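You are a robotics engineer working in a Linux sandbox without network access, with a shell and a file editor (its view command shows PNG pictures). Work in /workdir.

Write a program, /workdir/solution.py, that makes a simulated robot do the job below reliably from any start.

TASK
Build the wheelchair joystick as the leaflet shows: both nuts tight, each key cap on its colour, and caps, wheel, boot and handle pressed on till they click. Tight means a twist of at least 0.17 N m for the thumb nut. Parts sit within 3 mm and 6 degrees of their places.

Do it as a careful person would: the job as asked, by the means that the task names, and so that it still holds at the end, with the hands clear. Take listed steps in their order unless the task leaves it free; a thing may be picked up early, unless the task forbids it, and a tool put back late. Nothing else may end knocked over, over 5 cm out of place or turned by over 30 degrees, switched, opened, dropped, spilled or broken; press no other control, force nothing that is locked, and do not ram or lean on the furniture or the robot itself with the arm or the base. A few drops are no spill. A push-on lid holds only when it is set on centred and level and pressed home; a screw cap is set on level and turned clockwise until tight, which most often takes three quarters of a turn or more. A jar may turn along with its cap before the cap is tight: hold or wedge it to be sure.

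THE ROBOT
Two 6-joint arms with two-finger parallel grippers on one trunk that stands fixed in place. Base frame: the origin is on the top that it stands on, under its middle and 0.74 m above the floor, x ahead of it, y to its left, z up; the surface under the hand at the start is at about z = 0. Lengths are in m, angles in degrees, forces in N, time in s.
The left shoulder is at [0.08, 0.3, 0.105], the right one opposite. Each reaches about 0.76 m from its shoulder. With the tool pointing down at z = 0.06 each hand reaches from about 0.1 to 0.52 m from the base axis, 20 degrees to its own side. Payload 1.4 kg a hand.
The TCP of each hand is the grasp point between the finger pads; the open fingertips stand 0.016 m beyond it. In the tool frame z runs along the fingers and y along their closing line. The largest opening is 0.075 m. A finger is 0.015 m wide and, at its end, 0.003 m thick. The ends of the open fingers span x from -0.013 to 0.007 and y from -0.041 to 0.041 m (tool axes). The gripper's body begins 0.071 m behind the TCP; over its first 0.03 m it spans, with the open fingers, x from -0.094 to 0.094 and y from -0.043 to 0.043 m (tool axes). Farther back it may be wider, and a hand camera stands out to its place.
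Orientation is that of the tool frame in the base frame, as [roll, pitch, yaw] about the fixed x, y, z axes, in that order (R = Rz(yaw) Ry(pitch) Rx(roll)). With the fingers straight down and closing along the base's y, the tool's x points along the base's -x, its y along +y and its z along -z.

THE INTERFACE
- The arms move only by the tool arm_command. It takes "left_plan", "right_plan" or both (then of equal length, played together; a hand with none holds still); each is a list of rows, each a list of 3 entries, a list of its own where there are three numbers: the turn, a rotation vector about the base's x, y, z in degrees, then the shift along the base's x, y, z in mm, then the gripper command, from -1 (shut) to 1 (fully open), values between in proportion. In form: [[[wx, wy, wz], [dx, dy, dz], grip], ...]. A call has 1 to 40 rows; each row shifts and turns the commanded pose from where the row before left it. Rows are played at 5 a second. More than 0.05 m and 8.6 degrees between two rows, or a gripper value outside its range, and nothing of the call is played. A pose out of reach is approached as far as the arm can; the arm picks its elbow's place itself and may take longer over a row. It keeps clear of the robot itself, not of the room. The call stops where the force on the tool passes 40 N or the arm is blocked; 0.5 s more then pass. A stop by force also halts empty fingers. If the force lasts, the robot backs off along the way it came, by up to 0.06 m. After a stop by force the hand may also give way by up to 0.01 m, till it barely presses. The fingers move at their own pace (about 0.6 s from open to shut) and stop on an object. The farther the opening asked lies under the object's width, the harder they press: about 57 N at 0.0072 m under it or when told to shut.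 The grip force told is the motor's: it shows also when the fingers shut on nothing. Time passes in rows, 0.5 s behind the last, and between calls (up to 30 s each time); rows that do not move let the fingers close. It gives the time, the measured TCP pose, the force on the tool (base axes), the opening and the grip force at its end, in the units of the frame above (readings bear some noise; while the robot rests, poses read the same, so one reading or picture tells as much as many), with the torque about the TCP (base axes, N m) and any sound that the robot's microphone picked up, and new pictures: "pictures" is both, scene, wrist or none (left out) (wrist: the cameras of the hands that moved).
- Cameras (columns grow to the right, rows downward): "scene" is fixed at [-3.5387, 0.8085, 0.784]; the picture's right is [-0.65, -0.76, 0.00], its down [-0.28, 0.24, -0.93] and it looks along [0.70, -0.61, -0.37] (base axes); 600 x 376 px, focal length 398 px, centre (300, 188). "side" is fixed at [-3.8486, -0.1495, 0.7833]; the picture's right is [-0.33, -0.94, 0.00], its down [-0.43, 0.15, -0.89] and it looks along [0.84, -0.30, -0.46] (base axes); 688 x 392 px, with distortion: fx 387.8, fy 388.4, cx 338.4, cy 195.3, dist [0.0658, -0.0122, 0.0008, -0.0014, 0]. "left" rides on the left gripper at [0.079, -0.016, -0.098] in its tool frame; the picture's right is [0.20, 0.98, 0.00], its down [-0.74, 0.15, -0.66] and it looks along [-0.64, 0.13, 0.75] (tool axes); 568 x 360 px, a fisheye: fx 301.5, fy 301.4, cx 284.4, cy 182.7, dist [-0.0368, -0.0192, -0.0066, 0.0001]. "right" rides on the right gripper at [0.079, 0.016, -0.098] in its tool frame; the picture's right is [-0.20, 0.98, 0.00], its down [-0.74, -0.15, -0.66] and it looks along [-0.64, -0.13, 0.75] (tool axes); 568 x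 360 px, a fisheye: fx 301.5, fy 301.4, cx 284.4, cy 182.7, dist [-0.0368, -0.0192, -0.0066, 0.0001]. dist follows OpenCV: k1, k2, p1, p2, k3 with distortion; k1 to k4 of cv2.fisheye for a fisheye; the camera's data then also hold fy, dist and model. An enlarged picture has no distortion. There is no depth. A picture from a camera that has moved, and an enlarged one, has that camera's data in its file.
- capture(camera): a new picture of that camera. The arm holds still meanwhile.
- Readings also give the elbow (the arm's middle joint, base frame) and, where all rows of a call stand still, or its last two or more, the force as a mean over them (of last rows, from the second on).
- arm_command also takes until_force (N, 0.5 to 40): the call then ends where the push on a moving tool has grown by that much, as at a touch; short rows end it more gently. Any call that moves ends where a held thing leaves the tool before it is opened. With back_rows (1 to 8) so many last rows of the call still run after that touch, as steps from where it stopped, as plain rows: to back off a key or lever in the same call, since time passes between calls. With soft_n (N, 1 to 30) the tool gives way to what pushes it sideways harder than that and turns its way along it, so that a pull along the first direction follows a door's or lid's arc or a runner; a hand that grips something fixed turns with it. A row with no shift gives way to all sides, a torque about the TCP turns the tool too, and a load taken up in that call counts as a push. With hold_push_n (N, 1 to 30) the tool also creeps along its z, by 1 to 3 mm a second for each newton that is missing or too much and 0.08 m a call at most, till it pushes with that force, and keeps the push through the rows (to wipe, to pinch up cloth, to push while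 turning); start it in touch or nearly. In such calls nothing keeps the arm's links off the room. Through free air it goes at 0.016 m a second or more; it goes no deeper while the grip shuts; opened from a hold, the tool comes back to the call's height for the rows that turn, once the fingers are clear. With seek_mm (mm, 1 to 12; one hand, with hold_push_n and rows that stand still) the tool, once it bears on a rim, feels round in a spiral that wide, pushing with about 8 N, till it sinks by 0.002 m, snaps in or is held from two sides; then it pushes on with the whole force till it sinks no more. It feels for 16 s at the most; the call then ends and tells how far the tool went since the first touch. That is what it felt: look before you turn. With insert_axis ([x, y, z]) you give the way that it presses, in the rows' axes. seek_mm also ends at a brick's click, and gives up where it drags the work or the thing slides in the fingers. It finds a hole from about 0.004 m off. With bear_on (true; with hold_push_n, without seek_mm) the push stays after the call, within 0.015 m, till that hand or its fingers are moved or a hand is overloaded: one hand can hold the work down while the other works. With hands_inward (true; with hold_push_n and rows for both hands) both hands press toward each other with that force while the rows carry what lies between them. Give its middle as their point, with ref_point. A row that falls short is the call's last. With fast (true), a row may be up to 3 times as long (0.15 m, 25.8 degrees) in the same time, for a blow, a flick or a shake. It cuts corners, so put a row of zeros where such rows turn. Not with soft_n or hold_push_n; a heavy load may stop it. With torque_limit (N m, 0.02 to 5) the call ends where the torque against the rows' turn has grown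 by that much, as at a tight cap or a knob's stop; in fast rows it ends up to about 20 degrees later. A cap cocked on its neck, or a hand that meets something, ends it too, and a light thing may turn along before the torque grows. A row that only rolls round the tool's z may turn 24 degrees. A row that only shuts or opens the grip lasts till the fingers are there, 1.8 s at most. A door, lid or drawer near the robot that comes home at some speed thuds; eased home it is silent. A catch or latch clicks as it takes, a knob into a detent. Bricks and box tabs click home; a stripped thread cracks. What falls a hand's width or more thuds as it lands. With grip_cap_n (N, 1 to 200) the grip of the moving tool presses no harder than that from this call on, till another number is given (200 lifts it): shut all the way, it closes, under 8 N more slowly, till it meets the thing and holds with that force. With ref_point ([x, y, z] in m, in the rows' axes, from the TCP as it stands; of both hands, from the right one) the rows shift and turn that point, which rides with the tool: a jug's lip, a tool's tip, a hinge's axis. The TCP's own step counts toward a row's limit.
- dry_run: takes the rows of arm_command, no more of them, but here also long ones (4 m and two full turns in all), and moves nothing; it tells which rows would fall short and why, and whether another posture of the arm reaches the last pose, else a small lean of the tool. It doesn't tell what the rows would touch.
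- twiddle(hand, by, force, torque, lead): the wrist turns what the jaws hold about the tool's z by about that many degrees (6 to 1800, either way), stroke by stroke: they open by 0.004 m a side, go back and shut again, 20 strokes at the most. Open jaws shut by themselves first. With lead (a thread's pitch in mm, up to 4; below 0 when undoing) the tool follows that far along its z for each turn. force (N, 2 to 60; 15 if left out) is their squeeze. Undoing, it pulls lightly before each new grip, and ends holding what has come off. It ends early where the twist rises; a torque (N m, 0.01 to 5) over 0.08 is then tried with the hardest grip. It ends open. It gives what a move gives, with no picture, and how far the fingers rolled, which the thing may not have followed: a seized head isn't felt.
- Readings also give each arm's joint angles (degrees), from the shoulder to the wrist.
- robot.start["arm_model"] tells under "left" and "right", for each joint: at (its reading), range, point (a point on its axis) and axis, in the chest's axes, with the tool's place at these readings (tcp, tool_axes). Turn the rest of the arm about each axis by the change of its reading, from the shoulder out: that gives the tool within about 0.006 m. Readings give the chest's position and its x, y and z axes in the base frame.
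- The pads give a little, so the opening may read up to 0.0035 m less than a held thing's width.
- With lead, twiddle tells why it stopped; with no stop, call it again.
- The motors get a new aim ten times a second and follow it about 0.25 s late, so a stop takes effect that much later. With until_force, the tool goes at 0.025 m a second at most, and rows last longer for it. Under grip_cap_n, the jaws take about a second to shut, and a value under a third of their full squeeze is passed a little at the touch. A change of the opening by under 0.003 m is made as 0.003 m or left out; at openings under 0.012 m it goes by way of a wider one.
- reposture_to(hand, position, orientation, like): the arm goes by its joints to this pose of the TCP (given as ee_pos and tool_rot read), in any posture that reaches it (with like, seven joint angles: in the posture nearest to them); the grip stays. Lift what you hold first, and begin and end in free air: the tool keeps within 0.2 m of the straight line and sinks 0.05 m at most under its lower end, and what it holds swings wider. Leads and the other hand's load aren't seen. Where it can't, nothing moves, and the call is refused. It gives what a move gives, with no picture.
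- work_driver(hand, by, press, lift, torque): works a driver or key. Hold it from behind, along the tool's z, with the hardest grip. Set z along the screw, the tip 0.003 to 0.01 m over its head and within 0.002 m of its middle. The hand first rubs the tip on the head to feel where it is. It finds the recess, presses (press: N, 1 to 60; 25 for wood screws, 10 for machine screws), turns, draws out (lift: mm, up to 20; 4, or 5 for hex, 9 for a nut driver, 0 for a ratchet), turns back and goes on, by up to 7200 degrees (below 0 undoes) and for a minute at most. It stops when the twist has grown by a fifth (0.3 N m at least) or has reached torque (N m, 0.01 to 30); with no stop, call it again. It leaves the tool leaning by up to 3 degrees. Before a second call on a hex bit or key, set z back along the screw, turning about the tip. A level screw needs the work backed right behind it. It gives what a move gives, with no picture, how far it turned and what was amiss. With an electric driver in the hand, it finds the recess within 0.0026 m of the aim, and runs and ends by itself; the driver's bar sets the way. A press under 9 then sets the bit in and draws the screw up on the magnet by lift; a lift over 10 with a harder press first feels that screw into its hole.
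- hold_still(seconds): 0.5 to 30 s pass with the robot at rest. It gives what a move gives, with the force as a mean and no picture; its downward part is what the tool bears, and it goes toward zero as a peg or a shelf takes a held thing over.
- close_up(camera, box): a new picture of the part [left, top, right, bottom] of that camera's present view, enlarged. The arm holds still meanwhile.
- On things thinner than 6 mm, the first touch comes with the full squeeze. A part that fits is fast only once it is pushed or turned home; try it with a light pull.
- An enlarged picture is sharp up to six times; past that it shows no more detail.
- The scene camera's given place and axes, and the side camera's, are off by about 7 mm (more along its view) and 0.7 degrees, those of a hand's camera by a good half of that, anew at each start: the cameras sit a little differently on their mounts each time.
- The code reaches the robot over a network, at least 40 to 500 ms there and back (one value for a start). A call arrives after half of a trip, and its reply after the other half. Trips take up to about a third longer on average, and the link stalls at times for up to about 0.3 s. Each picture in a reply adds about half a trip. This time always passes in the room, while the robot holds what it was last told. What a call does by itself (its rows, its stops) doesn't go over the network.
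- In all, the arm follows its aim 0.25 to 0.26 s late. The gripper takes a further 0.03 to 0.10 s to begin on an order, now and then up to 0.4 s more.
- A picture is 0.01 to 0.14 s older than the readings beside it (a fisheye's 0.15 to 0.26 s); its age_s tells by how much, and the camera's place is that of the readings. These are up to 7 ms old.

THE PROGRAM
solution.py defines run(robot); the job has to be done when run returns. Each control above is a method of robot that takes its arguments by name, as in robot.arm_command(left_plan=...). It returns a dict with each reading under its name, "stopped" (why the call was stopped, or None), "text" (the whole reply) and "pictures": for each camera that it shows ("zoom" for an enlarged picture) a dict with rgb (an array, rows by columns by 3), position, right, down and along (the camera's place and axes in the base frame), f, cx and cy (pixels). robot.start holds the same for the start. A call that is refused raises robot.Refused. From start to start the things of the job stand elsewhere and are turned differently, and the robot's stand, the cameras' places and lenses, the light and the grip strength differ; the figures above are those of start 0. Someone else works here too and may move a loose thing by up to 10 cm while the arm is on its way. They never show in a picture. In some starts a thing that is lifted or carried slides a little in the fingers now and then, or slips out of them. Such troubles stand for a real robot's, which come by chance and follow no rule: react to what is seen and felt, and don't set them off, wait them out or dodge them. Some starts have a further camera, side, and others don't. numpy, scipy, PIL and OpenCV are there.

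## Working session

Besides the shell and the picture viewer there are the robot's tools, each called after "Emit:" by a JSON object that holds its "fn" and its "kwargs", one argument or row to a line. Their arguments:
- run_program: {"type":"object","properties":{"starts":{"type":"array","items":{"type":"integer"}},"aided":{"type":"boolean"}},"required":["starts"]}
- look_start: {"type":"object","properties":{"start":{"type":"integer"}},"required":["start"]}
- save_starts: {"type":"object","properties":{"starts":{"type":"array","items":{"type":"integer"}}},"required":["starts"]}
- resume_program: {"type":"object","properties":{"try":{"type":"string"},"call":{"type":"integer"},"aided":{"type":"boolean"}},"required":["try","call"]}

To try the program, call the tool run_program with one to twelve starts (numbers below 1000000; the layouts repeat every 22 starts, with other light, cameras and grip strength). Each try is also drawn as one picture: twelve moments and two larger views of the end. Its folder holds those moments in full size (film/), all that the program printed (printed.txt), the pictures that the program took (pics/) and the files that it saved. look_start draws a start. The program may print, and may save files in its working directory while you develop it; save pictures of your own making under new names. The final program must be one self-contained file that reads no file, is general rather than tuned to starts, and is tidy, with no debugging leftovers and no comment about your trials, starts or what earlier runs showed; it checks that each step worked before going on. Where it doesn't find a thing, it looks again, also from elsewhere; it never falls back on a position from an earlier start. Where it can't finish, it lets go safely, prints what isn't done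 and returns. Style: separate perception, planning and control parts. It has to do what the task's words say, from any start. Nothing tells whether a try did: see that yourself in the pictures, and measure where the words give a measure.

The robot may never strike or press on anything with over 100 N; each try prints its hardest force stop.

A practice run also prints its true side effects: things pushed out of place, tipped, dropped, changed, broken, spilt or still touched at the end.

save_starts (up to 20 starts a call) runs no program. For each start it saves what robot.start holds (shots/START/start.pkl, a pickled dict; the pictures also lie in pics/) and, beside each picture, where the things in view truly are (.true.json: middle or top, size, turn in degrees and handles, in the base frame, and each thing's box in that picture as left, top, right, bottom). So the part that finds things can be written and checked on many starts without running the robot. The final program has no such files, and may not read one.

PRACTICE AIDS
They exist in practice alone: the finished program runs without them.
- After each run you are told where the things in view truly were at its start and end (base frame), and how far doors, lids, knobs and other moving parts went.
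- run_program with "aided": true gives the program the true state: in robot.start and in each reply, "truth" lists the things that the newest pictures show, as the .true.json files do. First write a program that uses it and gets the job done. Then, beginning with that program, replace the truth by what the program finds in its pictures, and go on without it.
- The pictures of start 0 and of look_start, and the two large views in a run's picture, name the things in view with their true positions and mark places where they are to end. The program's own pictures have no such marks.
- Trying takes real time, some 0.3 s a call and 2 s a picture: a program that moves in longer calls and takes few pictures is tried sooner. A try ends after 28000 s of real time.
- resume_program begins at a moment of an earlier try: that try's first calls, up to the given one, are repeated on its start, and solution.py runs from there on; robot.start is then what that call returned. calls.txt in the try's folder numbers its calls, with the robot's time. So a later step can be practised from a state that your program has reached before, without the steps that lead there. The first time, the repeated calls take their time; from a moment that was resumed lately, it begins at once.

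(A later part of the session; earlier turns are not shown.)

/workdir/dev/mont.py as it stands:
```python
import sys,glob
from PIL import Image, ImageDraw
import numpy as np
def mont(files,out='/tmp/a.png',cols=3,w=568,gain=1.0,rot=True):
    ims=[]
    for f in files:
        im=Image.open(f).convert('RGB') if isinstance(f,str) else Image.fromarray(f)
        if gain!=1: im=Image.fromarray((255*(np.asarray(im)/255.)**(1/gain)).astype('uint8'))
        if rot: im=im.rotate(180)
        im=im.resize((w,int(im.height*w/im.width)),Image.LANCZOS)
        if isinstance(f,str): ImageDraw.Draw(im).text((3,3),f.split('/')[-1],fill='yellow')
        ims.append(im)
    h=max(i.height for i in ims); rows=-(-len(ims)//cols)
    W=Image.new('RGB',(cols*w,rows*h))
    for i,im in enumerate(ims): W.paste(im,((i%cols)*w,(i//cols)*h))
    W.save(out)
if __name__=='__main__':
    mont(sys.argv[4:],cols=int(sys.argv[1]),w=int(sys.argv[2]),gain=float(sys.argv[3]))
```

```bash
cd /workdir && cat src/a_geometry.py src/b_arm_model.py src/b_models.py
```

```text
"""Builds the wheelchair joystick with two arms and their hand cameras.

The file has five parts: geometry, part models, perception, planning and control; the job itself comes last.
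Poses are 4 x 4 matrices and lengths are in metres; only the part drawings are in millimetres.
"""
import itertools

import cv2
import numpy as np
from scipy import sparse
from scipy.ndimage import gaussian_filter1d
from scipy.spatial import ConvexHull
from scipy.spatial.transform import Rotation

MM = 0.001
DEG = np.pi / 180


class Setback(Exception):
    """A step did not work; the caller may look again and retry."""


# ======================================================================================================================
# Geometry
# ======================================================================================================================

def pose(position=(0, 0, 0), rotation=None):
    result = np.eye(4)
    result[:3, 3] = position
    if rotation is not None:
        result[:3, :3] = rotation
    return result


def turn(vector):
    return cv2.Rodrigues(np.asarray(vector, float))[0]


def turn_vector(rotation):
    return Rotation.from_matrix(rotation[:3, :3]).as_rotvec()


def shift(x=0.0, y=0.0, z=0.0):
    return pose((x, y, z))


def about(axis, degrees):
    return pose(rotation=turn(np.eye(3)["xyz".index(axis)] * degrees * DEG))


def flat_pose(x, y, yaw=0.0, z=0.0):
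    return shift(x, y, z) @ about("z", yaw)


def inverse(frame):
    return pose(-frame[:3, 3] @ frame[:3, :3], frame[:3, :3].T)


def apply(frame, points):
    return np.asarray(points) @ frame[:3, :3].T + frame[:3, 3]


def nudge(frame, step):
    """The frame turned by step[:3] about its own origin and shifted by step[3:], both in the outer axes."""
    return pose(frame[:3, 3] + step[3:], turn(step[:3]) @ frame[:3, :3])


def step_between(start, end):
    return np.r_[turn_vector(end[:3, :3] @ start[:3, :3].T), end[:3, 3] - start[:3, 3]]


def distance(one, other):
    return float(np.linalg.norm(one[:2, 3] - other[:2, 3]))


def yaw_of(frame):
    return np.arctan2(frame[1, 0], frame[0, 0]) / DEG


def tilt_of(frame):
    return np.arccos(np.clip(frame[2, 2], -1, 1)) / DEG


def wrap(degrees, period=360):
    return (degrees + period / 2) % period - period / 2


def unit(vectors):
    return vectors / np.maximum(np.linalg.norm(vectors, axis=-1, keepdims=True), 1e-12)


def square_up(matrix):
    u, _, v = np.linalg.svd(matrix)
    return u @ v


def cross_matrices(vectors):
    return np.cross(np.eye(3), vectors[..., None, :])


class Piece:
    """A convex piece of a thing, drawn in millimetres. Its outline is looked for in pictures if it is traced."""

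    def __init__(self, points, colour, traced=True):
        self.points = np.asarray(points, float) * MM
        self.colour, self.traced = colour, traced
        hull = ConvexHull(self.points)
        self.planes, face = np.unique(hull.equations.round(7), axis=0, return_inverse=True)
        edges = [(*np.delete(corners, k), face[i], face[j])
                 for i, (corners, neighbours) in enumerate(zip(hull.simplices, hull.neighbors))
                 for k, j in enumerate(neighbours) if i < j and face[i] != face[j]]
        self.edges = np.array(edges)
        self.centre = (self.points.min(0) + self.points.max(0)) / 2
        self.radius = np.linalg.norm(self.points - self.centre, axis=1).max()

    def outline(self, eye):
        """The two ends of every edge on the outline as seen from the eye."""
        facing = self.planes[:, :3] @ eye + self.planes[:, 3] > 0
        edges = self.edges[facing[self.edges[:, 2]] != facing[self.edges[:, 3]]]
        return self.points[edges[:, 0]], self.points[edges[:, 1]]

    def hit(self, eye, rays):
        """How far each unit ray from the eye goes till it meets the piece; infinite where it misses."""
        depth = np.full(len(rays), np.inf)
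        offset = self.centre - eye
        near = np.flatnonzero(offset @ offset - (rays @ offset) ** 2 < self.radius ** 2)
        if len(near):
            slope = rays[near] @ self.planes[:, :3].T
            reach = -(self.planes[:, :3] @ eye + self.planes[:, 3]) / np.where(slope == 0, 1e-12, slope)
            enter = np.where(slope < 0, reach, -np.inf).max(1)
            leave = np.where(slope >= 0, reach, np.inf).min(1)
            depth[near] = np.where((enter < leave) & (enter > 0), enter, np.inf)
        return depth

    def gap(self, points):
        """A lower bound on each point's distance from the piece; negative inside."""
        return (points @ self.planes[:, :3].T + self.planes[:, 3]).max(1)


def lathe(profile, x=0.0, y=0.0, sides=32):
    """The corners of a round body, from (radius, height) pairs."""
    angles = np.arange(sides) * 2 * np.pi / sides
    return [(x + r * np.cos(a), y + r * np.sin(a), z) for r, z in profile for a in angles]


def slab(length, width, corner, levels, x=0.0, y=0.0):
    """The corners of a box with rounded upright edges, from (inset, height) pairs."""
    points = []
    for (inset, z), quarter in itertools.product(levels, range(4)):
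        sx, sy = [(1, 1), (-1, 1), (-1, -1), (1, -1)][quarter]
        radius = max(corner - inset, 0.0)
        for a in (quarter + np.linspace(0, 1, 6 if corner > 2 else 3)) * np.pi / 2:
            points.append((x + sx * (length / 2 - inset - radius) + radius * np.cos(a),
                           y + sy * (width / 2 - inset - radius) + radius * np.sin(a), z))
    return points


def block(length, width, bottom, top, x=0.0, y=0.0):
    return [(x + i * length / 2, y + j * width / 2, z) for i in (-1, 1) for j in (-1, 1) for z in (bottom, top)]


DOWN = pose(rotation=np.diag([-1.0, 1.0, -1.0]))


class Linkage:
    """An arm's joints: base turn, shoulder, elbow, wrist pitch, wrist sway and roll, all in radians."""

    def __init__(self, model, chest):
        point, axis = np.array(model["point"]) + chest, np.array(model["axis"])
        tool = pose(np.array(model["tcp"]) + chest, square_up(np.array(model["tool_axes"]).T))
        self.base = np.array([point[0, 0], point[0, 1], point[1, 2]])
        self.shoulder = np.linalg.norm(point[1] - self.base)
        self.upper, self.fore = np.linalg.norm(point[3] - point[1]), np.linalg.norm(point[4] - point[3])
        self.crank = (model["at"][1] + model["at"][3]) * DEG - np.arccos((point[4, 2] - point[3, 2]) / self.fore)
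        along = unit(np.cross(axis[4], axis[5]))
        drop = along * ((point[5] - point[4]) @ along)
        self.drop = np.linalg.norm(drop)
        self.wrist = apply(inverse(tool), point[4] + drop) * (1, 0, 1)
        limits = np.array(model["range"])[[0, 1, 3, 4, 5, 6]]
        limits[0] = np.sort(limits[0] * np.sign(axis[0, 2]))
        limits[4] -= 90
        self.limits = limits * DEG

    def joints(self, angles):
        """The tool's pose, and a point on and the direction of each joint's axis."""
        heading = turn((0, 0, angles[0]))
        pitches = np.cumsum(angles[1:4]) - (0, self.crank, 0)
        links = np.c_[np.sin(pitches), np.zeros(3), np.cos(pitches)] * [[self.upper], [self.fore], [self.drop]]
        points = self.base + np.cumsum(np.r_[[(0, 0, 0), (self.shoulder, 0, 0)], links, [(0, 0, 0)]], 0) @ heading.T
        pitched = heading @ turn((0, pitches[2] - np.pi, 0))
        rotation = pitched @ turn((angles[4], 0, 0)) @ DOWN[:3, :3] @ turn((0, 0, angles[5]))
        axes = np.array([(0, 0, 1), heading[:, 1], heading[:, 1], heading[:, 1], pitched[:, 0], rotation[:, 2]])
        return pose(points[5] - rotation @ self.wrist, rotation), points, axes

    def tool(self, angles):
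        return self.joints(angles)[0]

    def angles(self, tool):
        """The joint angles for a tool pose, or None if it is too far away. Joint limits are not heeded."""
        wrist = apply(tool, self.wrist) - self.base
        heading = np.arctan2(wrist[1], wrist[0])
        local = turn((0, 0, -heading)) @ tool[:3, :3]
        sway, pitch = np.arcsin(np.clip(local[1, 2], -1, 1)), np.arctan2(-local[0, 2], -local[2, 2])
        roll = np.arctan2(local[1, 0], local[1, 1])
        out = np.hypot(wrist[0], wrist[1]) - self.shoulder + self.drop * np.sin(pitch)
        up = wrist[2] + self.drop * np.cos(pitch)
        cosine = (out ** 2 + up ** 2 - self.upper ** 2 - self.fore ** 2) / (2 * self.upper * self.fore)
        if abs(cosine) > 0.995:
            return None
        bend = np.arccos(cosine)
        shoulder = np.arctan2(out, up) - np.arctan2(self.fore * np.sin(bend), self.upper + self.fore * cosine)
        return np.array([heading, shoulder, bend + self.crank, pitch + np.pi - shoulder - bend - self.crank, sway, roll])

    def loads(self, angles):
        """A rough measure of the weight that each joint bears, in N m."""
        tool, points, axes = self.joints(angles)
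        centres = np.r_[(points[1:4] + points[2:5]) / 2, [apply(tool, (-0.035, 0, -0.12))]]
        weights = np.array([12.0, 9.0, 6.0, 9.0])[:, None] * (0, 0, -1)
        return np.array([axis @ np.cross(centres[first:] - point, weights[first:]).sum(0)
                         for point, axis, first in zip(points, axes, (0, 0, 1, 2, 3, 3))])


TABLE = np.ones(3)
DARK = np.array([0.27, 0.30, 0.36])
```

```bash
cd /workdir && cat src/c_pictures.py dev/env.py dev/meas.py dev/m_fing.py
```

```text
# ======================================================================================================================
# Perception: pictures, and fitting a model's outline to them
# ======================================================================================================================

OPPONENT = np.array([[1, 1, 1], [4.5, -4.5, 0], [-2.25, -2.25, 4.5]], np.float32) / 3


class Picture:
    """A hand camera's picture. Its camera pose is the best known one; 'told' is the one from the motors."""

    def __init__(self, data):
        self.rgb = data["rgb"]
        self.size = np.array(self.rgb.shape[1::-1])
        self.focal = np.array([data["f"], data.get("fy", data["f"])])
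        self.middle = np.array([data["cx"], data["cy"]]) - 0.5
        self.fisheye = np.r_[data["dist"][::-1], 1] if data.get("model") == "fisheye" else None
        self.told = pose(data["position"], square_up(np.array([data["right"], data["down"], data["along"]]).T))
        self.camera = self.told
        self.table_colour = None
        self._colours = None

    @property
    def colours(self):
        """Brightness, redness and blueness relative to the table top."""
        if self._colours is None:
            self._colours = (self.rgb / self.table_colour).astype(np.float32) @ OPPONENT.T
        return self._colours

    def pixels(self, points):
        local = apply(inverse(self.camera), np.atleast_2d(points))
        off = np.maximum(np.hypot(local[:, 0], local[:, 1]), 1e-12)
        angle = np.minimum(np.arctan2(off, local[:, 2]), 1.35)
        radius = np.tan(angle) if self.fisheye is None else angle * np.polyval(self.fisheye, angle ** 2)
        return local[:, :2] * (radius / off)[:, None] * self.focal + self.middle

    def local_rays(self, pixels):
        flat = (np.atleast_2d(pixels) - self.middle) / self.focal
        radius = np.maximum(np.hypot(flat[:, 0], flat[:, 1]), 1e-12)
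        angle = np.arctan(radius)
        if self.fisheye is not None:
            for _ in range(8):
                angle = np.minimum(radius / np.polyval(self.fisheye, angle ** 2), 1.35)
        return np.c_[flat * (np.sin(angle) / radius)[:, None], np.cos(angle)]

    def rays(self, pixels):
        return self.local_rays(pixels) @ self.camera[:3, :3].T

    def on_level(self, pixels, height):
        """Where the pixels' rays meet a level plane."""
        rays = self.rays(pixels)
        return self.camera[:3, 3] + rays * (height - self.camera[2, 3]) / np.minimum(rays[:, 2:], -1e-3)

    def inside(self, pixels, margin=2.0):
        result = np.all((pixels > margin) & (pixels < self.size - 1 - margin), axis=1)
        if self.fisheye is not None:
            result &= np.linalg.norm((pixels - self.middle) / self.focal, axis=1) < 0.9
        return result

    def sample(self, pixels):
        grid = np.asarray(pixels, np.float32).reshape(len(pixels), -1, 2)
        values = cv2.remap(self.colours, grid, None, cv2.INTER_LINEAR, borderMode=cv2.BORDER_REPLICATE)
        return values.reshape(*np.shape(pixels)[:-1], 3)

    def scale_at(self, point):
        """Pixels per metre at a point."""
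        return self.focal[0] / np.linalg.norm(point - self.camera[:3, 3])


def first_hits(scene, eye, rays):
    """For each ray: the distance, the colour and the identity of the first piece that it meets, or of the table."""
    depth = np.full(len(rays), np.inf)
    colour = np.tile(TABLE, (len(rays), 1))
    identity = np.zeros(len(rays), np.int64)
    for pieces, frame in scene:
        local_eye, local_rays = apply(inverse(frame), eye), rays @ frame[:3, :3]
        for piece in pieces:
            reach = piece.hit(local_eye, local_rays)
            nearer = reach < depth
            depth[nearer], colour[nearer], identity[nearer] = reach[nearer], piece.colour, id(piece)
    return depth, colour, identity


def visible_outline(picture, pieces, frame, others, spacing=4.0):
    """Outline points that can be seen: place, direction, outward picture normal and expected colour step."""
    eye = picture.camera[:3, 3]
    rows = []
    for piece in (piece for piece in pieces if piece.traced):
        starts, ends = (apply(frame, corners) for corners in piece.outline(apply(inverse(frame), eye)))
        lengths = np.linalg.norm(picture.pixels(ends) - picture.pixels(starts), axis=1)
        bounds = np.cumsum(np.minimum(lengths, 2000))
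        marks = np.arange(spacing / 2, bounds[-1] if len(bounds) else 0, spacing)
        if len(marks):
            edge = np.searchsorted(bounds, marks)
            share = (bounds[edge] - marks) / np.minimum(lengths, 2000)[edge]
            rows.append((starts[edge] + share[:, None] * (ends - starts)[edge], unit(ends - starts)[edge],
                         np.tile(apply(frame, piece.centre), (len(marks), 1)),
                         np.tile(piece.colour, (len(marks), 1))))
    if not rows:
        return (np.zeros((0, 3)),) * 4
    points, directions, centres, own = (np.concatenate(column) for column in zip(*rows))
    keep = picture.inside(picture.pixels(points), 4)
    points, directions, centres, own = points[keep], directions[keep], centres[keep], own[keep]
    outward = unit(np.cross(directions, points - eye))
    outward *= np.sign(np.sum(outward * (points - centres), axis=1))[:, None]
    reach = np.linalg.norm(points - eye, axis=1)
    margin = np.maximum(1.5 * reach / picture.focal[0], 0.5 * MM)[:, None]
    scene = [(pieces, frame)] + list(others)
    depth_in, colour_in, _ = first_hits(scene, eye, unit(points - outward * margin - eye))
    depth_out, colour_out, _ = first_hits(scene, eye, unit(points + outward * margin - eye))
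    step = (colour_out - own) @ OPPONENT.T
    seen = (np.abs(colour_in - own).sum(1) < 0.2) & (np.linalg.norm(step, axis=1) > 0.17)
    seen &= (depth_in > reach - 8 * MM) & (depth_out > reach - 2.5 * margin[:, 0])
    return points[seen], directions[seen], outward[seen], step[seen]


def find_edges(picture, points, directions, outward, steps, search):
    """Looks across the outline for the expected colour step. Gives the edge's rays and which were found."""
    pixels = picture.pixels(points)
    along = unit(picture.pixels(points + directions * 1e-4) - pixels)
    normal = along[:, ::-1] * (1, -1)
    normal *= np.sign(np.sum(normal * (picture.pixels(points + outward * 1e-4) - pixels), axis=1))[:, None]
    span = max(search * picture.scale_at(points.mean(0)), 2.5)
    pitch = max(0.5, span / 30)
    offsets = np.arange(-span - 3, span + 3 + pitch, pitch)
    lines = pixels[:, None] + normal[:, None] * offsets[:, None]
    colours = sum(picture.sample(lines + along[:, None] * side) for side in (-1.3, 0, 1.3)) / 3
    profile = np.einsum("nkc,nc->nk", colours, steps / np.sum(steps ** 2, axis=1, keepdims=True))
    blur = max(0.9, 0.13 * MM * picture.scale_at(points.mean(0)), pitch) / pitch
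    slope = gaussian_filter1d(profile, blur, axis=1, order=1, mode="nearest") * blur * 2.5
    peaks = (slope[:, 1:-1] >= slope[:, :-2]) & (slope[:, 1:-1] > slope[:, 2:]) & (np.abs(offsets[1:-1]) <= span)
    merit = np.where(peaks, np.minimum(slope[:, 1:-1], 0.6) * (1 - 0.5 * (offsets[1:-1] / span) ** 2), 0)
    best, rows = merit.argmax(1) + 1, np.arange(len(points))
    before, top, after = slope[rows, best - 1], slope[rows, best], slope[rows, best + 1]
    offset = offsets[best] + pitch * np.clip((after - before) / np.maximum(4 * top - 2 * before - 2 * after, 1e-9),
                                             -0.5, 0.5)
    return picture.rays(pixels + normal * offset[:, None]), merit.max(1) > 0.11


class Fit:
    """A fitted pose, the share of its visible outline that lies on edges, and what the edges tell of the pose."""

    def __init__(self, frame, support, length, information):
        self.pose, self.support, self.length, self.information = frame, support, length, information

    def good(self, support=0.6, length=15 * MM):
        return self.support >= support and self.length >= length


def fit_outline(pictures, pieces, prior, spread, others=(), searches=(4 * MM, 2 * MM, 1 * MM, 0.6 * MM), axes=None):
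    """Moves a model from its prior pose till its outline lies on the pictures' edges.

    spread holds the prior's deviations: three turns in degrees and three shifts in millimetres, along axes.
    """
    basis = np.kron(np.eye(2), np.eye(3) if axes is None else axes[:3, :3])
    stiffness = basis @ np.diag((np.array(spread, float) * np.repeat([DEG, MM], 3)) ** -2) @ basis.T
    frame, fit = prior, Fit(prior, 0.0, 0.0, np.zeros((6, 6)))
    for search in searches:
        rows, expected = [], 0.0
        for picture in pictures:
            points, directions, outward, steps = visible_outline(picture, pieces, frame, others)
            if len(points) >= 4:
                rays, found = find_edges(picture, points, directions, outward, steps, search)
                eye = picture.camera[:3, 3]
                pixel = np.linalg.norm(points - eye, axis=1) / picture.focal[0]
                expected += 4 * pixel.sum()
                rows.append(np.c_[apply(inverse(frame), points), unit(np.cross(directions, rays)),
                                  np.tile(eye, (len(points), 1)), pixel][found])
        if sum(map(len, rows)) < 4:
            return Fit(frame, 0.0, 0.0, np.zeros((6, 6)))
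        local, normals, eyes, pixel = np.split(np.concatenate(rows), [3, 6, 9], axis=1)
        pixel = pixel[:, 0]
        noise = 0.08 * MM + 0.3 * pixel
        for width in (1.0, 0.6, 0.35, 0.25, 0.2):
            points = apply(frame, local)
            errors = np.sum((points - eyes) * normals, axis=1)
            slopes = np.c_[np.cross(points - frame[:3, 3], normals), normals]
            share = 1 / (1 + (errors / np.maximum(search * width, 1.3 * noise)) ** 2) ** 2
            weights = share * np.minimum(4 * pixel / (4 * MM), 0.5) / noise ** 2
            information = slopes.T @ (slopes * weights[:, None])
            pull = slopes.T @ (weights * errors) + stiffness @ step_between(prior, frame)
            frame = nudge(frame, -np.linalg.solve(information + stiffness, pull))
        length = 4 * pixel[np.abs(errors) < 0.25 * MM + 0.7 * pixel].sum()
        fit = Fit(frame, length / expected, length, information)
    return fit


import os
os.environ['OMP_NUM_THREADS']=os.environ['OPENBLAS_NUM_THREADS']='1'
import glob,pickle,sys,time,json
for _f in sorted(glob.glob('/workdir/src/*.py')): exec(compile(open(_f).read(),_f,'exec'))
exec(open('/workdir/dev/mont.py').read().split('if __name__')[0]); exec(open('/workdir/dev/plot.py').read())
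np.set_printoptions(precision=2,suppress=True,linewidth=200)
def toolpose(r,h): return pose(r[h+'_ee_pos'],Rotation.from_euler('xyz',r[h+'_tool_rot'],degrees=True).as_matrix())
def rectify(pic,frame,xr,yr,ppm=6,grid=10,gain=1.8):
    xs=np.arange(xr[0],xr[1],1/ppm); ys=np.arange(yr[1],yr[0],-1/ppm); X,Y=np.meshgrid(xs,ys)
    uv=pic.pixels(apply(frame,np.c_[X.ravel(),Y.ravel(),0*X.ravel()]*MM)).reshape(*X.shape,2).astype('float32')
    im=cv2.remap(pic.rgb,uv,None,cv2.INTER_CUBIC); im=(255*(im/255.)**(1/gain)).astype('uint8'); o=im.copy()
    for x in np.arange(np.ceil(xr[0]/grid)*grid,xr[1],grid):
        u=int(round((x-xr[0])*ppm)); cv2.line(o,(u,0),(u,9999),(0,255,255),1); cv2.putText(im,f'{x:.0f}',(u+1,10),0,0.33,(255,255,0))
    for y in np.arange(np.ceil(yr[0]/grid)*grid,yr[1],grid):
        u=int(round((yr[1]-y)*ppm)); cv2.line(o,(0,u),(9999,u),(0,255,255),1); cv2.putText(im,f'{y:.0f}',(0,u-1),0,0.33,(255,255,0))
    return cv2.addWeighted(im,0.75,o,0.25,0)
def overlay(pic,scene,gain=1.6,up=1,all_=False):
    im=(255*(pic.rgb/255.)**(1/gain)).astype('uint8'); im=cv2.resize(im,None,fx=up,fy=up,interpolation=cv2.INTER_CUBIC)
    for k,(pieces,fr) in enumerate(scene):
        if all_:
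            for pc in pieces:
                a,b=pc.outline(apply(inverse(fr),pic.camera[:3,3]))
                for p,q in zip(a,b):
                    uv=(pic.pixels(apply(fr,np.linspace(p,q,6)))+.5)*up-.5; cv2.polylines(im,[np.int32(np.clip(uv,-3e3,3e3)*16)],False,(255,0,255),1,cv2.LINE_AA,4)
        else:
            P=visible_outline(pic,pieces,fr,scene[:k]+scene[k+1:])[0]
            if len(P):
                for u in (pic.pixels(P)+.5)*up-.5: cv2.circle(im,tuple(np.int32(u*16)),12,[(255,0,255),(0,255,255),(255,255,0),(0,255,0)][k%4],-1,cv2.LINE_AA,4)
    return im
from scipy.optimize import least_squares
def tablecol(p):
    a=p.rgb[::3,::3].reshape(-1,3).astype(float)+1; r=a[:,0]/a[:,1]; b=a[:,2]/a[:,1]
    ok=(r>1.08)&(r<1.25)&(b>0.7)&(b<0.87)&(a[:,1]>55); return np.median(a[ok],0)
def measure(fn,par,free,views,groups,spread,searches,others=lambda v:[],psig=3.0,verbose=True):
    """views: list of (picture, group, extra); groups: list of poses; fn(par,extra)->[(points_mm,colour,traced)]"""
    par=dict(par); p0=dict(par); G=[g.copy() for g in groups]; sp=np.array(spread,float)*np.repeat([DEG,MM],3)
    for search in searches:
        obs=[]
        for v in views:
            pic,g,ex=v; pcs=[Piece(*a) for a in fn(par,ex)]
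            P,D,O,S=visible_outline(pic,pcs,G[g],others(v),3.0)
            if len(P)<4: continue
            r,f=find_edges(pic,P,D,O,S,search); n=unit(np.cross(D,r)); n*=np.sign((n*O).sum(1))[:,None]; eye=pic.camera[:3,3]
            sup=np.array([np.abs((apply(G[g],pc.points)@O.T).max(0)-(P*O).sum(1))+10*(not pc.traced)+np.maximum(0,pc.gap(apply(inverse(G[g]),P))) for pc in pcs]); k=sup.argmin(0)
            obs.append((g,ex,n[f],k[f],eye,(0.1*MM+0.3*np.linalg.norm(P-eye,axis=1)/pic.focal[0])[f]))
        def res(x):
            q=dict(par); q.update(zip(free,x)); out=[]; cache={}; S=x[len(free):].reshape(-1,6)*np.repeat([DEG,MM],3)
            for g,ex,n,k,eye,sg in obs:
                if ex not in cache: cache[ex]=[np.array(a[0])*MM for a in fn(q,ex)]
                F=nudge(G[g],S[g]); e=np.zeros(len(n))
                for j in np.unique(k): e[k==j]=((apply(F,cache[ex][j])-eye)@n[k==j].T).max(0)
                out.append(e/sg)
            e=np.concatenate(out); res.e=e; c=max(1.0,search/MM); e=np.sign(e)*c*np.sqrt(np.log1p((e/c)**2))*0.4
            return np.r_[e,[(q[k]-p0[k])/psig for k in free],np.concatenate([step_between(a,nudge(b,s))/sp for a,b,s in zip(groups,G,S)])]
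        s=least_squares(res,np.r_[[par[k] for k in free],np.zeros(6*len(G))],max_nfev=6,diff_step=None)
        par.update(zip(free,s.x)); G=[nudge(g,d*np.repeat([DEG,MM],3)) for g,d in zip(G,s.x[len(free):].reshape(-1,6))]
    sd=np.sqrt(np.diag(np.linalg.inv(s.jac.T@s.jac)))
    if verbose: print(' '.join(f'{k}={par[k]:.2f}({d:.2f})' for k,d in zip(free,sd)),'| med res',np.median(np.abs(res.e)).round(2),len(res.e))
    return par,G
exec(open('dev/env.py').read()); exec(open('dev/meas.py').read())
log=pickle.load(open('runs/007_start0/log.pkl','rb'))
ST=[pickle.load(open(f'shots/{s}/start.pkl','rb')) for s in range(20)]
for h in ('left','right'):
    Ms=[inverse(toolpose(s,h))@Picture(s['pictures'][h]).told for s in ST]; D=np.array([step_between(Ms[0],m)/np.repeat([DEG,MM],3) for m in Ms]); print(h,Ms[0][:3,3]*1000,D.mean(0),D.std(0),np.std([s['pictures'][h]['f'] for s in ST]))
M=Ms[0]
def fn(p,k):
    w=p['w%d'%k]; out=[]
    def lev(z,xb,xf,t,tb,yb=0): y=p['sl']*(16-z)/50; return [(xb,y+yb,z),(xf,y,z),(xf,t,z),(xb,tb,z)]
    A=lev(15.7,p['xb0'],p['xf']-0.3,p['t0']-0.8,1.5)+[(p['xf']-0.6,p['t0']/2+0.3,16)]+lev(14.7,p['xb0']-1,p['xf'],p['t0'],2.5)
    Bk=lev(p['zk'],p['xbk'],p['xf'],p['tk'],4.5); Cc=lev(-25,p['xb2'],p['xf'],p['t2'],8); Dd=lev(-46,p['xb3'],p['xf'],p['t3'],12)
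    for s in (-1,1):
        for pts in (A+Bk,Bk+Cc,Cc+Dd): out.append(([(x,s*(y+w/2),z) for x,y,z in pts],DARK,True))
    return out
par=dict(sl=1.0,xb0=-6,xf=6,t0=2.8,zk=-10,xbk=-29,tk=7,xb2=-44,t2=14,xb3=-68,t3=24,w0=75,w1=49,w2=23,w3=0)
V=[]
for i in range(1,13):
    p=Picture(list(log[i][1]['pictures'].values())[0]); p.table_colour=tablecol(p)
    p.camera=M; V.append((p,0,(i-1)//3))
par,G=measure(fn,par,[],V,[shift(-.003,0,-.001)],[.01,.01,.01,4,4,4],[4*MM,3*MM],verbose=False)
par,G=measure(fn,par,['sl','xb0','t0','zk','xbk','tk','xb2','t2','t3','xb3','w1','w2','w3'],V,G,[.2,.2,.2,4,4,4],[3*MM,2*MM,1*MM,1*MM,.6*MM])
print(step_between(np.eye(4),G[0])/np.repeat([DEG,MM],3))
mont([overlay(V[i][0],[([Piece(*a) for a in fn(par,V[i][2])],G[0])]) for i in (1,2,10,0)],cols=4,w=480)
pcs=[Piece(*a) for a in fn(par,0)]
for h in ('left','right'):
    D=[]
    for s in ST:
        p=Picture(s['pictures'][h]); p.table_colour=tablecol(p); p.camera=inverse(toolpose(s,h))@p.told
        f=fit_outline([p],pcs,np.eye(4),[.01,.01,.01,5,5,5],searches=np.array([8,5,3,2])*MM); f=fit_outline([p],pcs,f.pose,[.3,.3,.3,5,5,5],searches=np.array([2,1,1])*MM)
        D.append(np.r_[step_between(np.eye(4),f.pose)/np.repeat([DEG,MM],3),f.support])
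    D=np.array(D); print(h,D.mean(0),D.std(0)); print(D[[1,3,13]], np.sort(D[:,6]))
```

```bash
cd /workdir && cat dev/lib0.py solution.py dev/mont.py dev/plot.py dev/ba0.py dev/ba1.py; ls start0/pics shots/0 shots/0/pics; cat shots/0/pics/*right*.true.json | head -80
```

```text
import numpy as np, cv2, pickle, time, os
from scipy.spatial.transform import Rotation as Rot
def rpy(r): return Rot.from_euler('xyz', r, degrees=True).as_matrix()
def Rz(a): return Rot.from_euler('z', a, degrees=True).as_matrix()
def Ry(a): return Rot.from_euler('y', a, degrees=True).as_matrix()
def Rx(a): return Rot.from_euler('x', a, degrees=True).as_matrix()
DOWN=np.array([[-1.,0,0],[0,1,0],[0,0,-1]])
class B:
    def __init__(s,robot):
        s.r=robot; s.last=robot.start; s.g={'left':1,'right':1}
    def pose(s,h): return np.array(s.last[h+'_ee_pos']), rpy(s.last[h+'_tool_rot'])
    def rows(s,dp,dR,g,step=0.04,ang=8):
        w=Rot.from_matrix(dR).as_rotvec(degrees=True)
        n=int(max(1,np.ceil(np.linalg.norm(dp)/step),np.ceil(np.linalg.norm(w)/ang)))
        return [[list(map(float,w/n)),list(map(float,dp*1000/n)),float(g)] for _ in range(n)]
    def cmd(s,h,rows,**k):
        s.last=s.r.arm_command(**{h+'_plan':rows},**k); return s.last
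    def goto(s,h,p,R,g=None,step=0.04,**k):
        if g is not None: s.g[h]=g
        p0,R0=s.pose(h)
        return s.cmd(h,s.rows(np.array(p)-p0,R@R0.T,s.g[h],step),**k)
    def show(s,h,tag=''):
        l=s.last
        print(tag,'t',l['clock'],'p',l[h+'_ee_pos'],'r',l[h+'_tool_rot'],'F',l[h+'_force'],'T',l[h+'_wrist_torque'],'w',l[h+'_width'],'gf',l[h+'_grasp_force'],'q',l[h+'_joint angles'],'stop',l['stopped'])

class Kin:
    IDX=[0,1,3,4,5,6]
    def __init__(s,m,chest):
        I=s.IDX
        s.at=np.radians(np.array(m['at'])[I]); s.lim=np.radians(np.array(m['range'])[I])
        s.pt=np.array(m['point'])[I]+chest; s.ax=np.array(m['axis'])[I]; s.ax/=np.linalg.norm(s.ax,axis=1)[:,None]
        s.p=np.array(m['tcp'])+chest; u,_,v=np.linalg.svd(np.array(m['tool_axes']).T); s.R=u@v
    def fk(s,q,jac=False):
        R=np.eye(3); t=np.zeros(3); A=[];P=[]
        for i in range(6):
            A.append(R@s.ax[i]); P.append(R@s.pt[i]+t)
            Ri=cv2.Rodrigues(s.ax[i]*(q[i]-s.at[i]))[0]
            t=R@(s.pt[i]-Ri@s.pt[i])+t; R=R@Ri
        p=R@s.p+t; Rt=R@s.R
        if not jac: return p,Rt
        A=np.array(A);P=np.array(P)
        return p,Rt,np.vstack([np.cross(A,p-P).T,A.T]),P
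    def ik(s,p,R,q=None):
        q=s.at.copy() if q is None else q.copy()
        for it in range(60):
            p0,R0,J,_=s.fk(q,True)
            e=np.r_[p-p0,0.2*Rot.from_matrix(R@R0.T).as_rotvec()]
            if np.linalg.norm(e)<2e-5: return q,True
            J[3:]*=0.2
            d=np.linalg.solve(J.T@J+1e-5*np.eye(6),J.T@e); d*=min(1,0.5/np.abs(d).max())
            q=np.clip(q+d,s.lim[:,0],s.lim[:,1])
        return q,False
def camaxes(p): return np.array([p['right'],p['down'],p['along']]).T
def project(p,X):
    c=(np.atleast_2d(X)-p['position'])@camaxes(p)
    if p.get('model')=='fisheye':
        r=np.hypot(c[:,0],c[:,1]); th=np.arctan2(r,c[:,2]); k=p['dist']
        d=th*(1+k[0]*th**2+k[1]*th**4+k[2]*th**6+k[3]*th**8)/np.maximum(r,1e-9)
        return np.c_[p['f']*c[:,0]*d+p['cx'],p['fy']*c[:,1]*d+p['cy']]
    return np.c_[p['f']*c[:,0]/c[:,2]+p['cx'],p['f']*c[:,1]/c[:,2]+p['cy']]
def rays(p,uv):
    uv=np.atleast_2d(uv); x=(uv[:,0]-p['cx'])/p['f']; y=(uv[:,1]-p['cy'])/p.get('fy',p['f']); d=np.hypot(x,y)
    if p.get('model')=='fisheye':
        th=d.copy(); k=p['dist']
        for _ in range(15): th=d/(1+k[0]*th**2+k[1]*th**4+k[2]*th**6+k[3]*th**8)
    else: th=np.arctan(d)
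    s=np.sin(th)/np.maximum(d,1e-9); return np.c_[x*s,y*s,np.cos(th)]
class C(B):
    def __init__(s,robot):
        B.__init__(s,robot); st=robot.start
        s.K={h:Kin(st['arm_model'][h],np.array(st['chest position'])) for h in ('left','right')}
        s.c={h:s.pose(h) for h in s.K}
    def jmove(s,h,p,R,zmin=0.125,**k):
        K=s.K[h]; q0=K.ik(*s.c[h],np.radians(np.array(s.last[h+'_joint angles'])[Kin.IDX]))[0]; q1,ok=K.ik(p,R)
        if not ok: return None
        n=int(np.abs(q1-q0).max()/np.radians(5))+2
        P=[K.fk(q0+(q1-q0)*t) for t in np.linspace(0,1,n)]
        P=[s.c[h]]+[(np.r_[a[:2],max(a[2],zmin)],R_) for a,R_ in P]+[(p,R)]
        rows=[]
        for (a,Ra),(c_,Rc) in zip(P,P[1:]): rows+=s.rows(c_-a,Rc@Ra.T,s.g[h],0.025)
        rows+=s.rows(np.zeros(3),np.eye(3),s.g[h])*2
        while len(rows)>40: s.cmd(h,rows[:40]); rows=rows[40:]
        s.c[h]=(p,R); return s.cmd(h,rows,**k)
    def grip(s,h,g): s.g[h]=g; return s.cmd(h,s.rows(np.zeros(3),np.eye(3),g)*3)
def pol(h,az,r,z,yaw=0,tilt=0,side=0):
    s=1 if h=='right' else -1
    return np.array([0.06,-0.3*s,z])+Rz(az*s)@[r,0,0], Rz(az*s)@Ry(-tilt)@Rx(side)@Rz(yaw)@DOWN
exec(open('/workdir/dev/lib0.py').read())
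def run(robot):
    b=C(robot); st=robot.start; T={}
    for o in st['truth']: T.setdefault(o['name'],o)
    log=[('start',st)]; h='right'
    def zoom(tag,pic,pts,m=20,cam='right'):
        uv=project(pic,pts); lo=np.clip(uv.min(0)-m,0,[560,350]); hi=np.clip(uv.max(0)+m,10,[568,360])
        log.append((tag,robot.close_up(camera=cam,box=[int(lo[0]),int(lo[1]),int(hi[0]),int(hi[1])]),b.last))
    def raw(tag):
        r=robot.capture(camera=h); log.append((tag,r,b.last)); return r['pictures'][h]
    b.jmove('left',*pol('left',0,0.16,0.15))
    b.jmove(h,*pol(h,-30,0.3,0.12))
    for g in (1,0.3,-0.4,-1):
        b.grip(h,g); pic=raw('fing'); p,R=b.pose(h); w=b.last[h+'_width']
        for s in (-1,1): zoom('fing',pic,[p+R@[0,s*w/2,0.0]],50)
    b.grip(h,1)
    def box(o): return np.array([o['centre']+Rz(o['yaw'])@(np.array(o['size'])*[i,j,k]/2) for i in(-1,1) for j in(-1,1) for k in(-1,1)])
    def view(name,az,z,tilt,back,n=1):
        o=T[name]; c=np.array(o['centre']); R=Rz(az)@Ry(-tilt)@DOWN
        p=np.r_[c[:2],z]-Rz(az)@[back,0,0]
        if b.jmove(h,p,R) is None: print('no',name,az); return
        pic=raw(name); B_=box(o)
        if n==1: zoom(name,pic,B_,14)
        else:
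            for s in (-1,1): zoom(name,pic,(B_-c)*0.6+c+Rz(o['yaw'])@[s*0.04,0,0],14)
    for az,z,tilt,back in [(-80,0.12,0,-0.03),(-42,0.12,0,-0.04),(0,0.10,0,-0.02),(48,0.085,0,-0.02),(48,0.1,35,0.06),(95,0.1,0,-0.01),(138,0.12,0,-0.04)]: view('joystick case',az,z,tilt,back,2)
    for az,z,tilt,back in [(-77,0.06,0,0),(13,0.06,0,0),(103,0.06,0,0)]: view('circuit board',az,z,tilt,back)
    for az,z,tilt,back in [(75,0.09,25,0.05),(40,0.09,10,0.06),(110,0.1,10,0.06),(76,0.12,20,0.0)]: view('joystick cover',az,z,tilt,back,2)
    for az,z,tilt,back in [(60,0.09,25,0.09),(90,0.125,0,0.03)]: view('stick unit',az,z,tilt,back)
    for nm in ('speed wheel','thumb nut'): view(nm,20,0.125,25,0.06)
    for az,z,tilt,back in [(0,0.06,0,0.0),(-20,0.07,35,0.04)]: view('rubber boot',az,z,tilt,back)
    for az,z,tilt,back in [(26,0.07,20,0.03),(60,0.07,10,0.06),(10,0.125,20,0.0)]: view('stick handle',az,z,tilt,back)
    view('key cap',0,0.05,25,0.03)
    b.jmove(h,*pol(h,60,0.2,0.2,0,48))
    for yaw in (-100,-30,60):
        b.jmove('left',*pol('left',65,0.2,0.14,yaw)); pic=raw('left')
        p,R=b.pose('left'); zoom('left',pic,[p+R@[0,0,0.03],p+R@[0,0,-0.2]],14);  zoom('left',pic,[p+R@[0,0,0.03],p+R@[0,0,-0.09]],14)
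    pickle.dump(log,open('log.pkl','wb'))
import sys,glob
from PIL import Image, ImageDraw
import numpy as np
def mont(files,out='/tmp/a.png',cols=3,w=568,gain=1.0,rot=True):
    ims=[]
    for f in files:
        im=Image.open(f).convert('RGB') if isinstance(f,str) else Image.fromarray(f)
        if gain!=1: im=Image.fromarray((255*(np.asarray(im)/255.)**(1/gain)).astype('uint8'))
        if rot: im=im.rotate(180)
        im=im.resize((w,int(im.height*w/im.width)),Image.LANCZOS)
        if isinstance(f,str): ImageDraw.Draw(im).text((3,3),f.split('/')[-1],fill='yellow')
        ims.append(im)
    h=max(i.height for i in ims); rows=-(-len(ims)//cols)
    W=Image.new('RGB',(cols*w,rows*h))
    for i,im in enumerate(ims): W.paste(im,((i%cols)*w,(i//cols)*h))
    W.save(out)
if __name__=='__main__':
    mont(sys.argv[4:],cols=int(sys.argv[1]),w=int(sys.argv[2]),gain=float(sys.argv[3]))
import numpy as np
from PIL import Image, ImageDraw
COL=['red','blue','green','black','orange','magenta','cyan','gray']
def plots(panels,cols=3,w=560,h=330,out='/tmp/a.png'):
    W=Image.new('RGB',(cols*w,-(-len(panels)//cols)*h),'white'); d=ImageDraw.Draw(W)
    for n,(title,series) in enumerate(panels):
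        ox,oy=(n%cols)*w,(n//cols)*h
        S=[(np.arange(len(s)),np.asarray(s,float)) if not isinstance(s,tuple) else (np.asarray(s[0],float),np.asarray(s[1],float)) for s in series]
        x0=min(np.nanmin(s[0]) for s in S);x1=max(np.nanmax(s[0]) for s in S)+1e-9;y0=min(np.nanmin(s[1]) for s in S);y1=max(np.nanmax(s[1]) for s in S)+1e-9
        P=lambda x,y:(ox+50+(x-x0)/(x1-x0)*(w-60),oy+h-20-(y-y0)/(y1-y0)*(h-40))
        for y in np.linspace(y0,y1,6): d.line([P(x0,y),P(x1,y)],fill='#ddd'); d.text((ox+2,P(x0,y)[1]-5),f'{y:.2f}',fill='black')
        for x in np.linspace(x0,x1,6)[:-1]: d.text((P(x,y0)[0],oy+h-15),f'{x:.1f}',fill='black')
        d.text((ox+60,oy+3),title,fill='black')
        for s,c in zip(S,COL):
            pts=[P(x,y) for x,y in zip(*s) if np.isfinite(y)]; d.line(pts,fill=c)
            for p in pts: d.ellipse([p[0]-1.5,p[1]-1.5,p[0]+1.5,p[1]+1.5],fill=c)
    W.save(out)
exec(open('/workdir/dev/lib0.py').read())
import sys, scipy.sparse as sp
from scipy.optimize import least_squares
np.set_printoptions(precision=2,suppress=True,linewidth=180)
def rays(p,uv):
    x=(uv[:,0]-p['cx'])/p['f']; y=(uv[:,1]-p['cy'])/p['fy']; d=np.hypot(x,y); th=d.copy(); k=p['dist']
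    for _ in range(15): th=d/(1+k[0]*th**2+k[1]*th**4+k[2]*th**6+k[3]*th**8)
    s=np.sin(th)/np.maximum(d,1e-9); return np.c_[x*s,y*s,np.cos(th)]
run=sys.argv[1]
log=pickle.load(open(run+'/log.pkl','rb')); st=log[0][1]
K={h:Kin(st['arm_model'][h],np.array(st['chest position'])) for h in ('left','right')}
V=[]
sift=cv2.SIFT_create(contrastThreshold=0.015)
mask={}
for h in K:
    A=np.array([r['pictures'][h]['rgb'].mean(2) for hh,r in log[1:] if hh==h])
    m=(np.percentile(A,85,axis=0)>0.55*np.median(np.percentile(A,85,axis=0)[:100,200:400])).astype('uint8'); mask[h]=cv2.erode(m,np.ones((11,11)))
for h,r in log[1:]:
    p=r['pictures'][h]; g=cv2.cvtColor(p['rgb'],cv2.COLOR_RGB2GRAY)
    kp,de=sift.detectAndCompute(g,mask[h]); 
    if len(kp)<5: continue
    uv=np.array([k.pt for k in kp])-0.25; de=np.sqrt(de/de.sum(1,keepdims=True))
    u,_,v=np.linalg.svd(camaxes(p))
    V.append(dict(h=h,p=p,uv=uv,de=de.astype('float32'),ray=rays(p,uv),R=u@v,t=p['position'],q=np.radians(np.array(r[h+'_joint angles'])[Kin.IDX]),r=r))
bf=cv2.BFMatcher(); par={}
def find(a):
    while par.setdefault(a,a)!=a: a=par[a]
    return a
for i,a in enumerate(V):
    for j,b in enumerate(V[:i]):
        m=[x for x,y in bf.knnMatch(a['de'],b['de'],k=2) if x.distance<0.75*y.distance]
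        if len(m)<12: continue
        ia=np.array([x.queryIdx for x in m]); ib=np.array([x.trainIdx for x in m])
        da=a['ray'][ia]@a['R'].T; db=b['ray'][ib]@b['R'].T; n=np.cross(b['t']-a['t'],da); e=np.abs((n*db).sum(1))/np.linalg.norm(n,axis=1)
        ok=(e<0.12)&(a['ray'][ia,2]>0.3)&(b['ray'][ib,2]>0.3); ia=ia[ok]; ib=ib[ok]
        if len(ia)<12: continue
        E,inl=cv2.findEssentialMat(a['ray'][ia,:2]/a['ray'][ia,2:],b['ray'][ib,:2]/b['ray'][ib,2:],np.eye(3),cv2.RANSAC,0.999,0.003)
        if inl is None or inl.sum()<12: continue
        for x,y in zip(ia[inl[:,0]>0],ib[inl[:,0]>0]): par[find((i,x))]=find((j,y))
T={}
for k in list(par): T.setdefault(find(k),[]).append(k)
obs=[];X=[]
for t in T.values():
    if len(t)<3 or len({i for i,_ in t})<len(t): continue
    A=np.zeros((3,3));bb=np.zeros(3)
    for i,k in t:
        d=V[i]['R']@V[i]['ray'][k]; M=np.eye(3)-np.outer(d,d); A+=M; bb+=M@V[i]['t']
    x=np.linalg.solve(A+1e-9*np.eye(3),bb)
    e=[np.linalg.norm((x-V[i]['t'])/np.linalg.norm(x-V[i]['t'])-V[i]['R']@V[i]['ray'][k]) for i,k in t]
    if max(e)>0.1 or np.linalg.norm(x)>1.2 or min(np.linalg.norm(x-V[i]['t']) for i,_ in t)<0.15: continue
    for i,k in t: obs.append((i,len(X),*V[i]['ray'][k]))
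    X.append(x)
obs=np.array(obs);X=np.array(X); vi=obs[:,0].astype(int); pi=obs[:,1].astype(int); ray=obs[:,2:]
print(len(V),'views',len(X),'pts',len(obs),'obs',np.bincount(vi,minlength=len(V)))
for v in V: v.pop('de')
pickle.dump((V,X,vi,pi,ray,st),open(run+'/tracks.pkl','wb'))
exec(open('/workdir/dev/lib0.py').read())
import sys, scipy.sparse as sp, scipy.sparse.linalg as sl
np.set_printoptions(precision=2,suppress=True,linewidth=180)
run=sys.argv[1]; sv=float(sys.argv[2])
V,X,vi,pi,ray,st=pickle.load(open(run+'/tracks.pkl','rb'))
K={h:Kin(st['arm_model'][h],np.array(st['chest position'])) for h in ('left','right')}
def skew(v):
    S=np.zeros(v.shape[:-1]+(3,3)); S[...,0,1]=-v[...,2];S[...,0,2]=v[...,1];S[...,1,0]=v[...,2];S[...,1,2]=-v[...,0];S[...,2,0]=-v[...,1];S[...,2,1]=v[...,0]; return S
for v in V:
    p,R,J,P=K[v['h']].fk(v['q'],True); v['fk']=(p,R); A=J[3:].T
    com=[(P[1]+P[2])/2,(P[2]+P[3])/2,(P[3]+P[4])/2,P[4],P[5]-R[:,2]*-0.03]; m=[1.2,0.9,0.4,0.4,0.7]
    v['tau']=np.array([0]+[sum(A[j]@np.cross(com[k]-P[j],[0,0,-9.81*m[k]]) for k in range(j-1,5)) for j in range(1,6)])
NA=18
def pose(v,a,d):
    k=K[v['h']]; p1,R1=k.fk(v['q']+a[:6]+a[12:18]*v['tau']+d); p0,R0=v['fk']; D=R1@R0.T
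    R=D@v['R']; t=D@(v['t']-p0)+p1
    return R@cv2.Rodrigues(a[6:9])[0],t+R@a[9:12]
a={h:np.zeros(NA) for h in K}; d=np.zeros((len(V),6)); off={'right':0,'left':NA}
sig=np.r_[np.r_[np.full(6,0.04),np.full(3,0.007),np.full(3,0.004),np.full(6,0.01)].tolist()*2,np.full(6*len(V),np.radians(sv))]
for it in range(25):
    Ps=[];Js=[]
    for i,v in enumerate(V):
        R,t=pose(v,a[v['h']],d[i]); Ps.append((R,t)); J=np.zeros((6,NA+6))
        for k in range(NA+6):
            e=np.zeros(NA+6); e[k]=1e-6; R2,t2=pose(v,a[v['h']]+e[:NA],d[i]+e[NA:]); W=R2@R.T
            J[:,k]=np.r_[W[2,1],W[0,2],W[1,0],t2-t]/1e-6
        Js.append(J)
    R=np.array([p[0] for p in Ps])[vi]; t=np.array([p[1] for p in Ps])[vi]; Js=np.array(Js)[vi]
    w=X[pi]-t; L=np.linalg.norm(w,axis=1); u=w/L[:,None]; dd=np.einsum('nij,nj->ni',R,ray)
    r=(u-dd)*300; e=np.linalg.norm(r,axis=1); c=max(0.7,30*0.6**it); wt=1/np.sqrt(1+(e/c)**2)/0.4
    M=(np.eye(3)-u[:,:,None]*u[:,None,:])/L[:,None,None]
    Jc=np.concatenate([skew(dd),-M],2)@Js; Jall=np.concatenate([Jc,M],2)*300*wt[:,None,None]
    n0=2*NA+6*len(V)
    cols=np.c_[np.array([off[V[i]['h']] for i in vi])[:,None]+np.arange(NA),2*NA+6*vi[:,None]+np.arange(6),n0+3*pi[:,None]+np.arange(3)]
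    Jm=sp.csr_matrix((Jall.ravel(),(np.repeat(np.arange(3*len(vi)),NA+9),np.repeat(cols,3,axis=0).ravel())),shape=(3*len(vi),n0+X.size))
    x=np.r_[a['right'],a['left'],d.ravel()]
    H=(Jm.T@Jm+sp.diags(np.r_[1/sig**2,np.full(X.size,10.)])).tocsc(); g=Jm.T@(r*wt[:,None]).ravel()+np.r_[x/sig**2,np.zeros(X.size)]
    lu=sl.splu(H); s=-lu.solve(g); x+=s[:n0]; X=X+s[n0:].reshape(-1,3); a={'right':x[:NA],'left':x[NA:2*NA]}; d=x[2*NA:].reshape(-1,6)
print('median px',np.median(e),'inl',(e<1).mean())
C=np.sqrt(np.diag(lu.solve(np.eye(H.shape[0],2*NA))[:2*NA]))
for h in K:
    for nm,z in ((h,a[h]),('  +-',C[off[h]:off[h]+NA])): print(nm,'joints',np.degrees(z[:6]),'mount',np.degrees(z[6:9]),z[9:12]*1000,'sag deg/Nm',np.degrees(z[12:]))
    ok=[i for i,v in enumerate(V) if v['h']==h and (vi==i).sum()>40]
    print(' per-view dev std',np.degrees(d[ok]).std(0), 'tau',np.array([V[i]['tau'] for i in ok]).mean(0))
    if len(sys.argv)>3:
        for i in ok: print(i,np.degrees(d[i]),np.sign(V[i]['q']-V[i-1]['q']).astype(int),np.degrees(V[i]['q']).round(),V[i]['tau'])
    for i in ok[:3]: print('   err',Rot.from_matrix(Ps[i][0]@V[i]['R'].T).as_rotvec(degrees=True),(Ps[i][1]-V[i]['t'])*1000)
pickle.dump((Ps,X,a,d),open(run+'/ba.pkl','wb'))
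shots/0:
pics
start.pkl

shots/0/pics:
000_left.json
000_left.png
000_left.true.json
000_right.json
000_right.png
000_right.true.json
000_scene.json
000_scene.png
000_scene.true.json
000_side.json
000_side.png
000_side.true.json

start0/pics:
000_left.json
000_left.png
000_right.json
000_right.png
000_scene.json
000_scene.png
000_side.json
000_side.png
{"time_s": 0.0, "things": [{"name": "joystick case", "centre": [0.325, -0.176, 0.028], "size": [0.18, 0.056, 0.055], "yaw": -42.0, "tilt": 0, "foot_top_z": [0.0, 0.055], "box": [308, -127, 568, 129]}, {"name": "stick unit", "centre": [0.326, 0.008, 0.043], "size": [0.032, 0.032, 0.086], "yaw": -148.0, "tilt": 0, "foot_top_z": [0.0, 0.086], "box": [520, -28, 568, 41]}, {"name": "circuit board", "centre": [0.197, -0.264, 0.01], "size": [0.058, 0.042, 0.02], "yaw": -77.0, "tilt": 0, "foot_top_z": [0.0, 0.02], "box": [210, -127, 314, -101]}, {"name": "joystick cover", "centre": [0.17, 0.143, 0.01], "size": [0.18, 0.056, 0.019], "yaw": 47.0, "tilt": 0, "foot_top_z": [0.0, 0.019]}, {"name": "thumb nut", "centre": [0.382, -0.024, 0.007], "size": [0.021, 0.022, 0.013], "yaw": 34.0, "tilt": 0, "foot_top_z": [0.0, 0.013], "box": [529, 34, 555, 68]}, {"name": "key cap", "centre": [0.542, -0.228, 0.006], "size": [0.014, 0.014, 0.012], "yaw": -103.0, "tilt": 0, "foot_top_z": [0.0, 0.012]}, {"name": "key cap", "centre": [0.278, -0.427, 0.006], "size": [0.014, 0.014, 0.012], "yaw": 45.0, "tilt": 0, "foot_top_z": [0.0, 0.012], "box": [79, 2, 106, 27]}, {"name": "key cap", "centre": [0.234, -0.186, 0.006], "size": [0.014, 0.014, 0.012], "yaw": -28.0, "tilt": 0, "foot_top_z": [0.0, 0.012], "box": [358, -120, 394, -98]}, {"name": "speed wheel", "centre": [0.341, -0.057, 0.008], "size": [0.022, 0.022, 0.016], "yaw": -101.0, "tilt": 0, "foot_top_z":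 [0.0, 0.017], "box": [501, -12, 540, 32]}, {"name": "rubber boot", "centre": [0.424, -0.304, 0.013], "size": [0.041, 0.041, 0.026], "yaw": 68.0, "tilt": 0, "foot_top_z": [0.0, 0.026], "box": [255, 98, 309, 150]}, {"name": "stick handle", "centre": [0.522, -0.163, 0.014], "size": [0.032, 0.032, 0.05], "yaw": -64.0, "tilt": 79, "foot_top_z": [-0.006, 0.035], "box": [420, 170, 466, 206]}, {"name": "calculator", "centre": [0.24, 0.382, 0.01], "size": [0.1, 0.145, 0.02], "yaw": -53.0, "tilt": 0, "foot_top_z": [0.0, 0.02]}, {"name": "joystick leaflet", "centre": [0.555, 0.013, 0.133], "size": [0.42, 0.193, 0.265], "yaw": -47.0, "tilt": 0, "foot_top_z": [0.0, 0.265], "box": [381, -32, 571, 468]}]}
```

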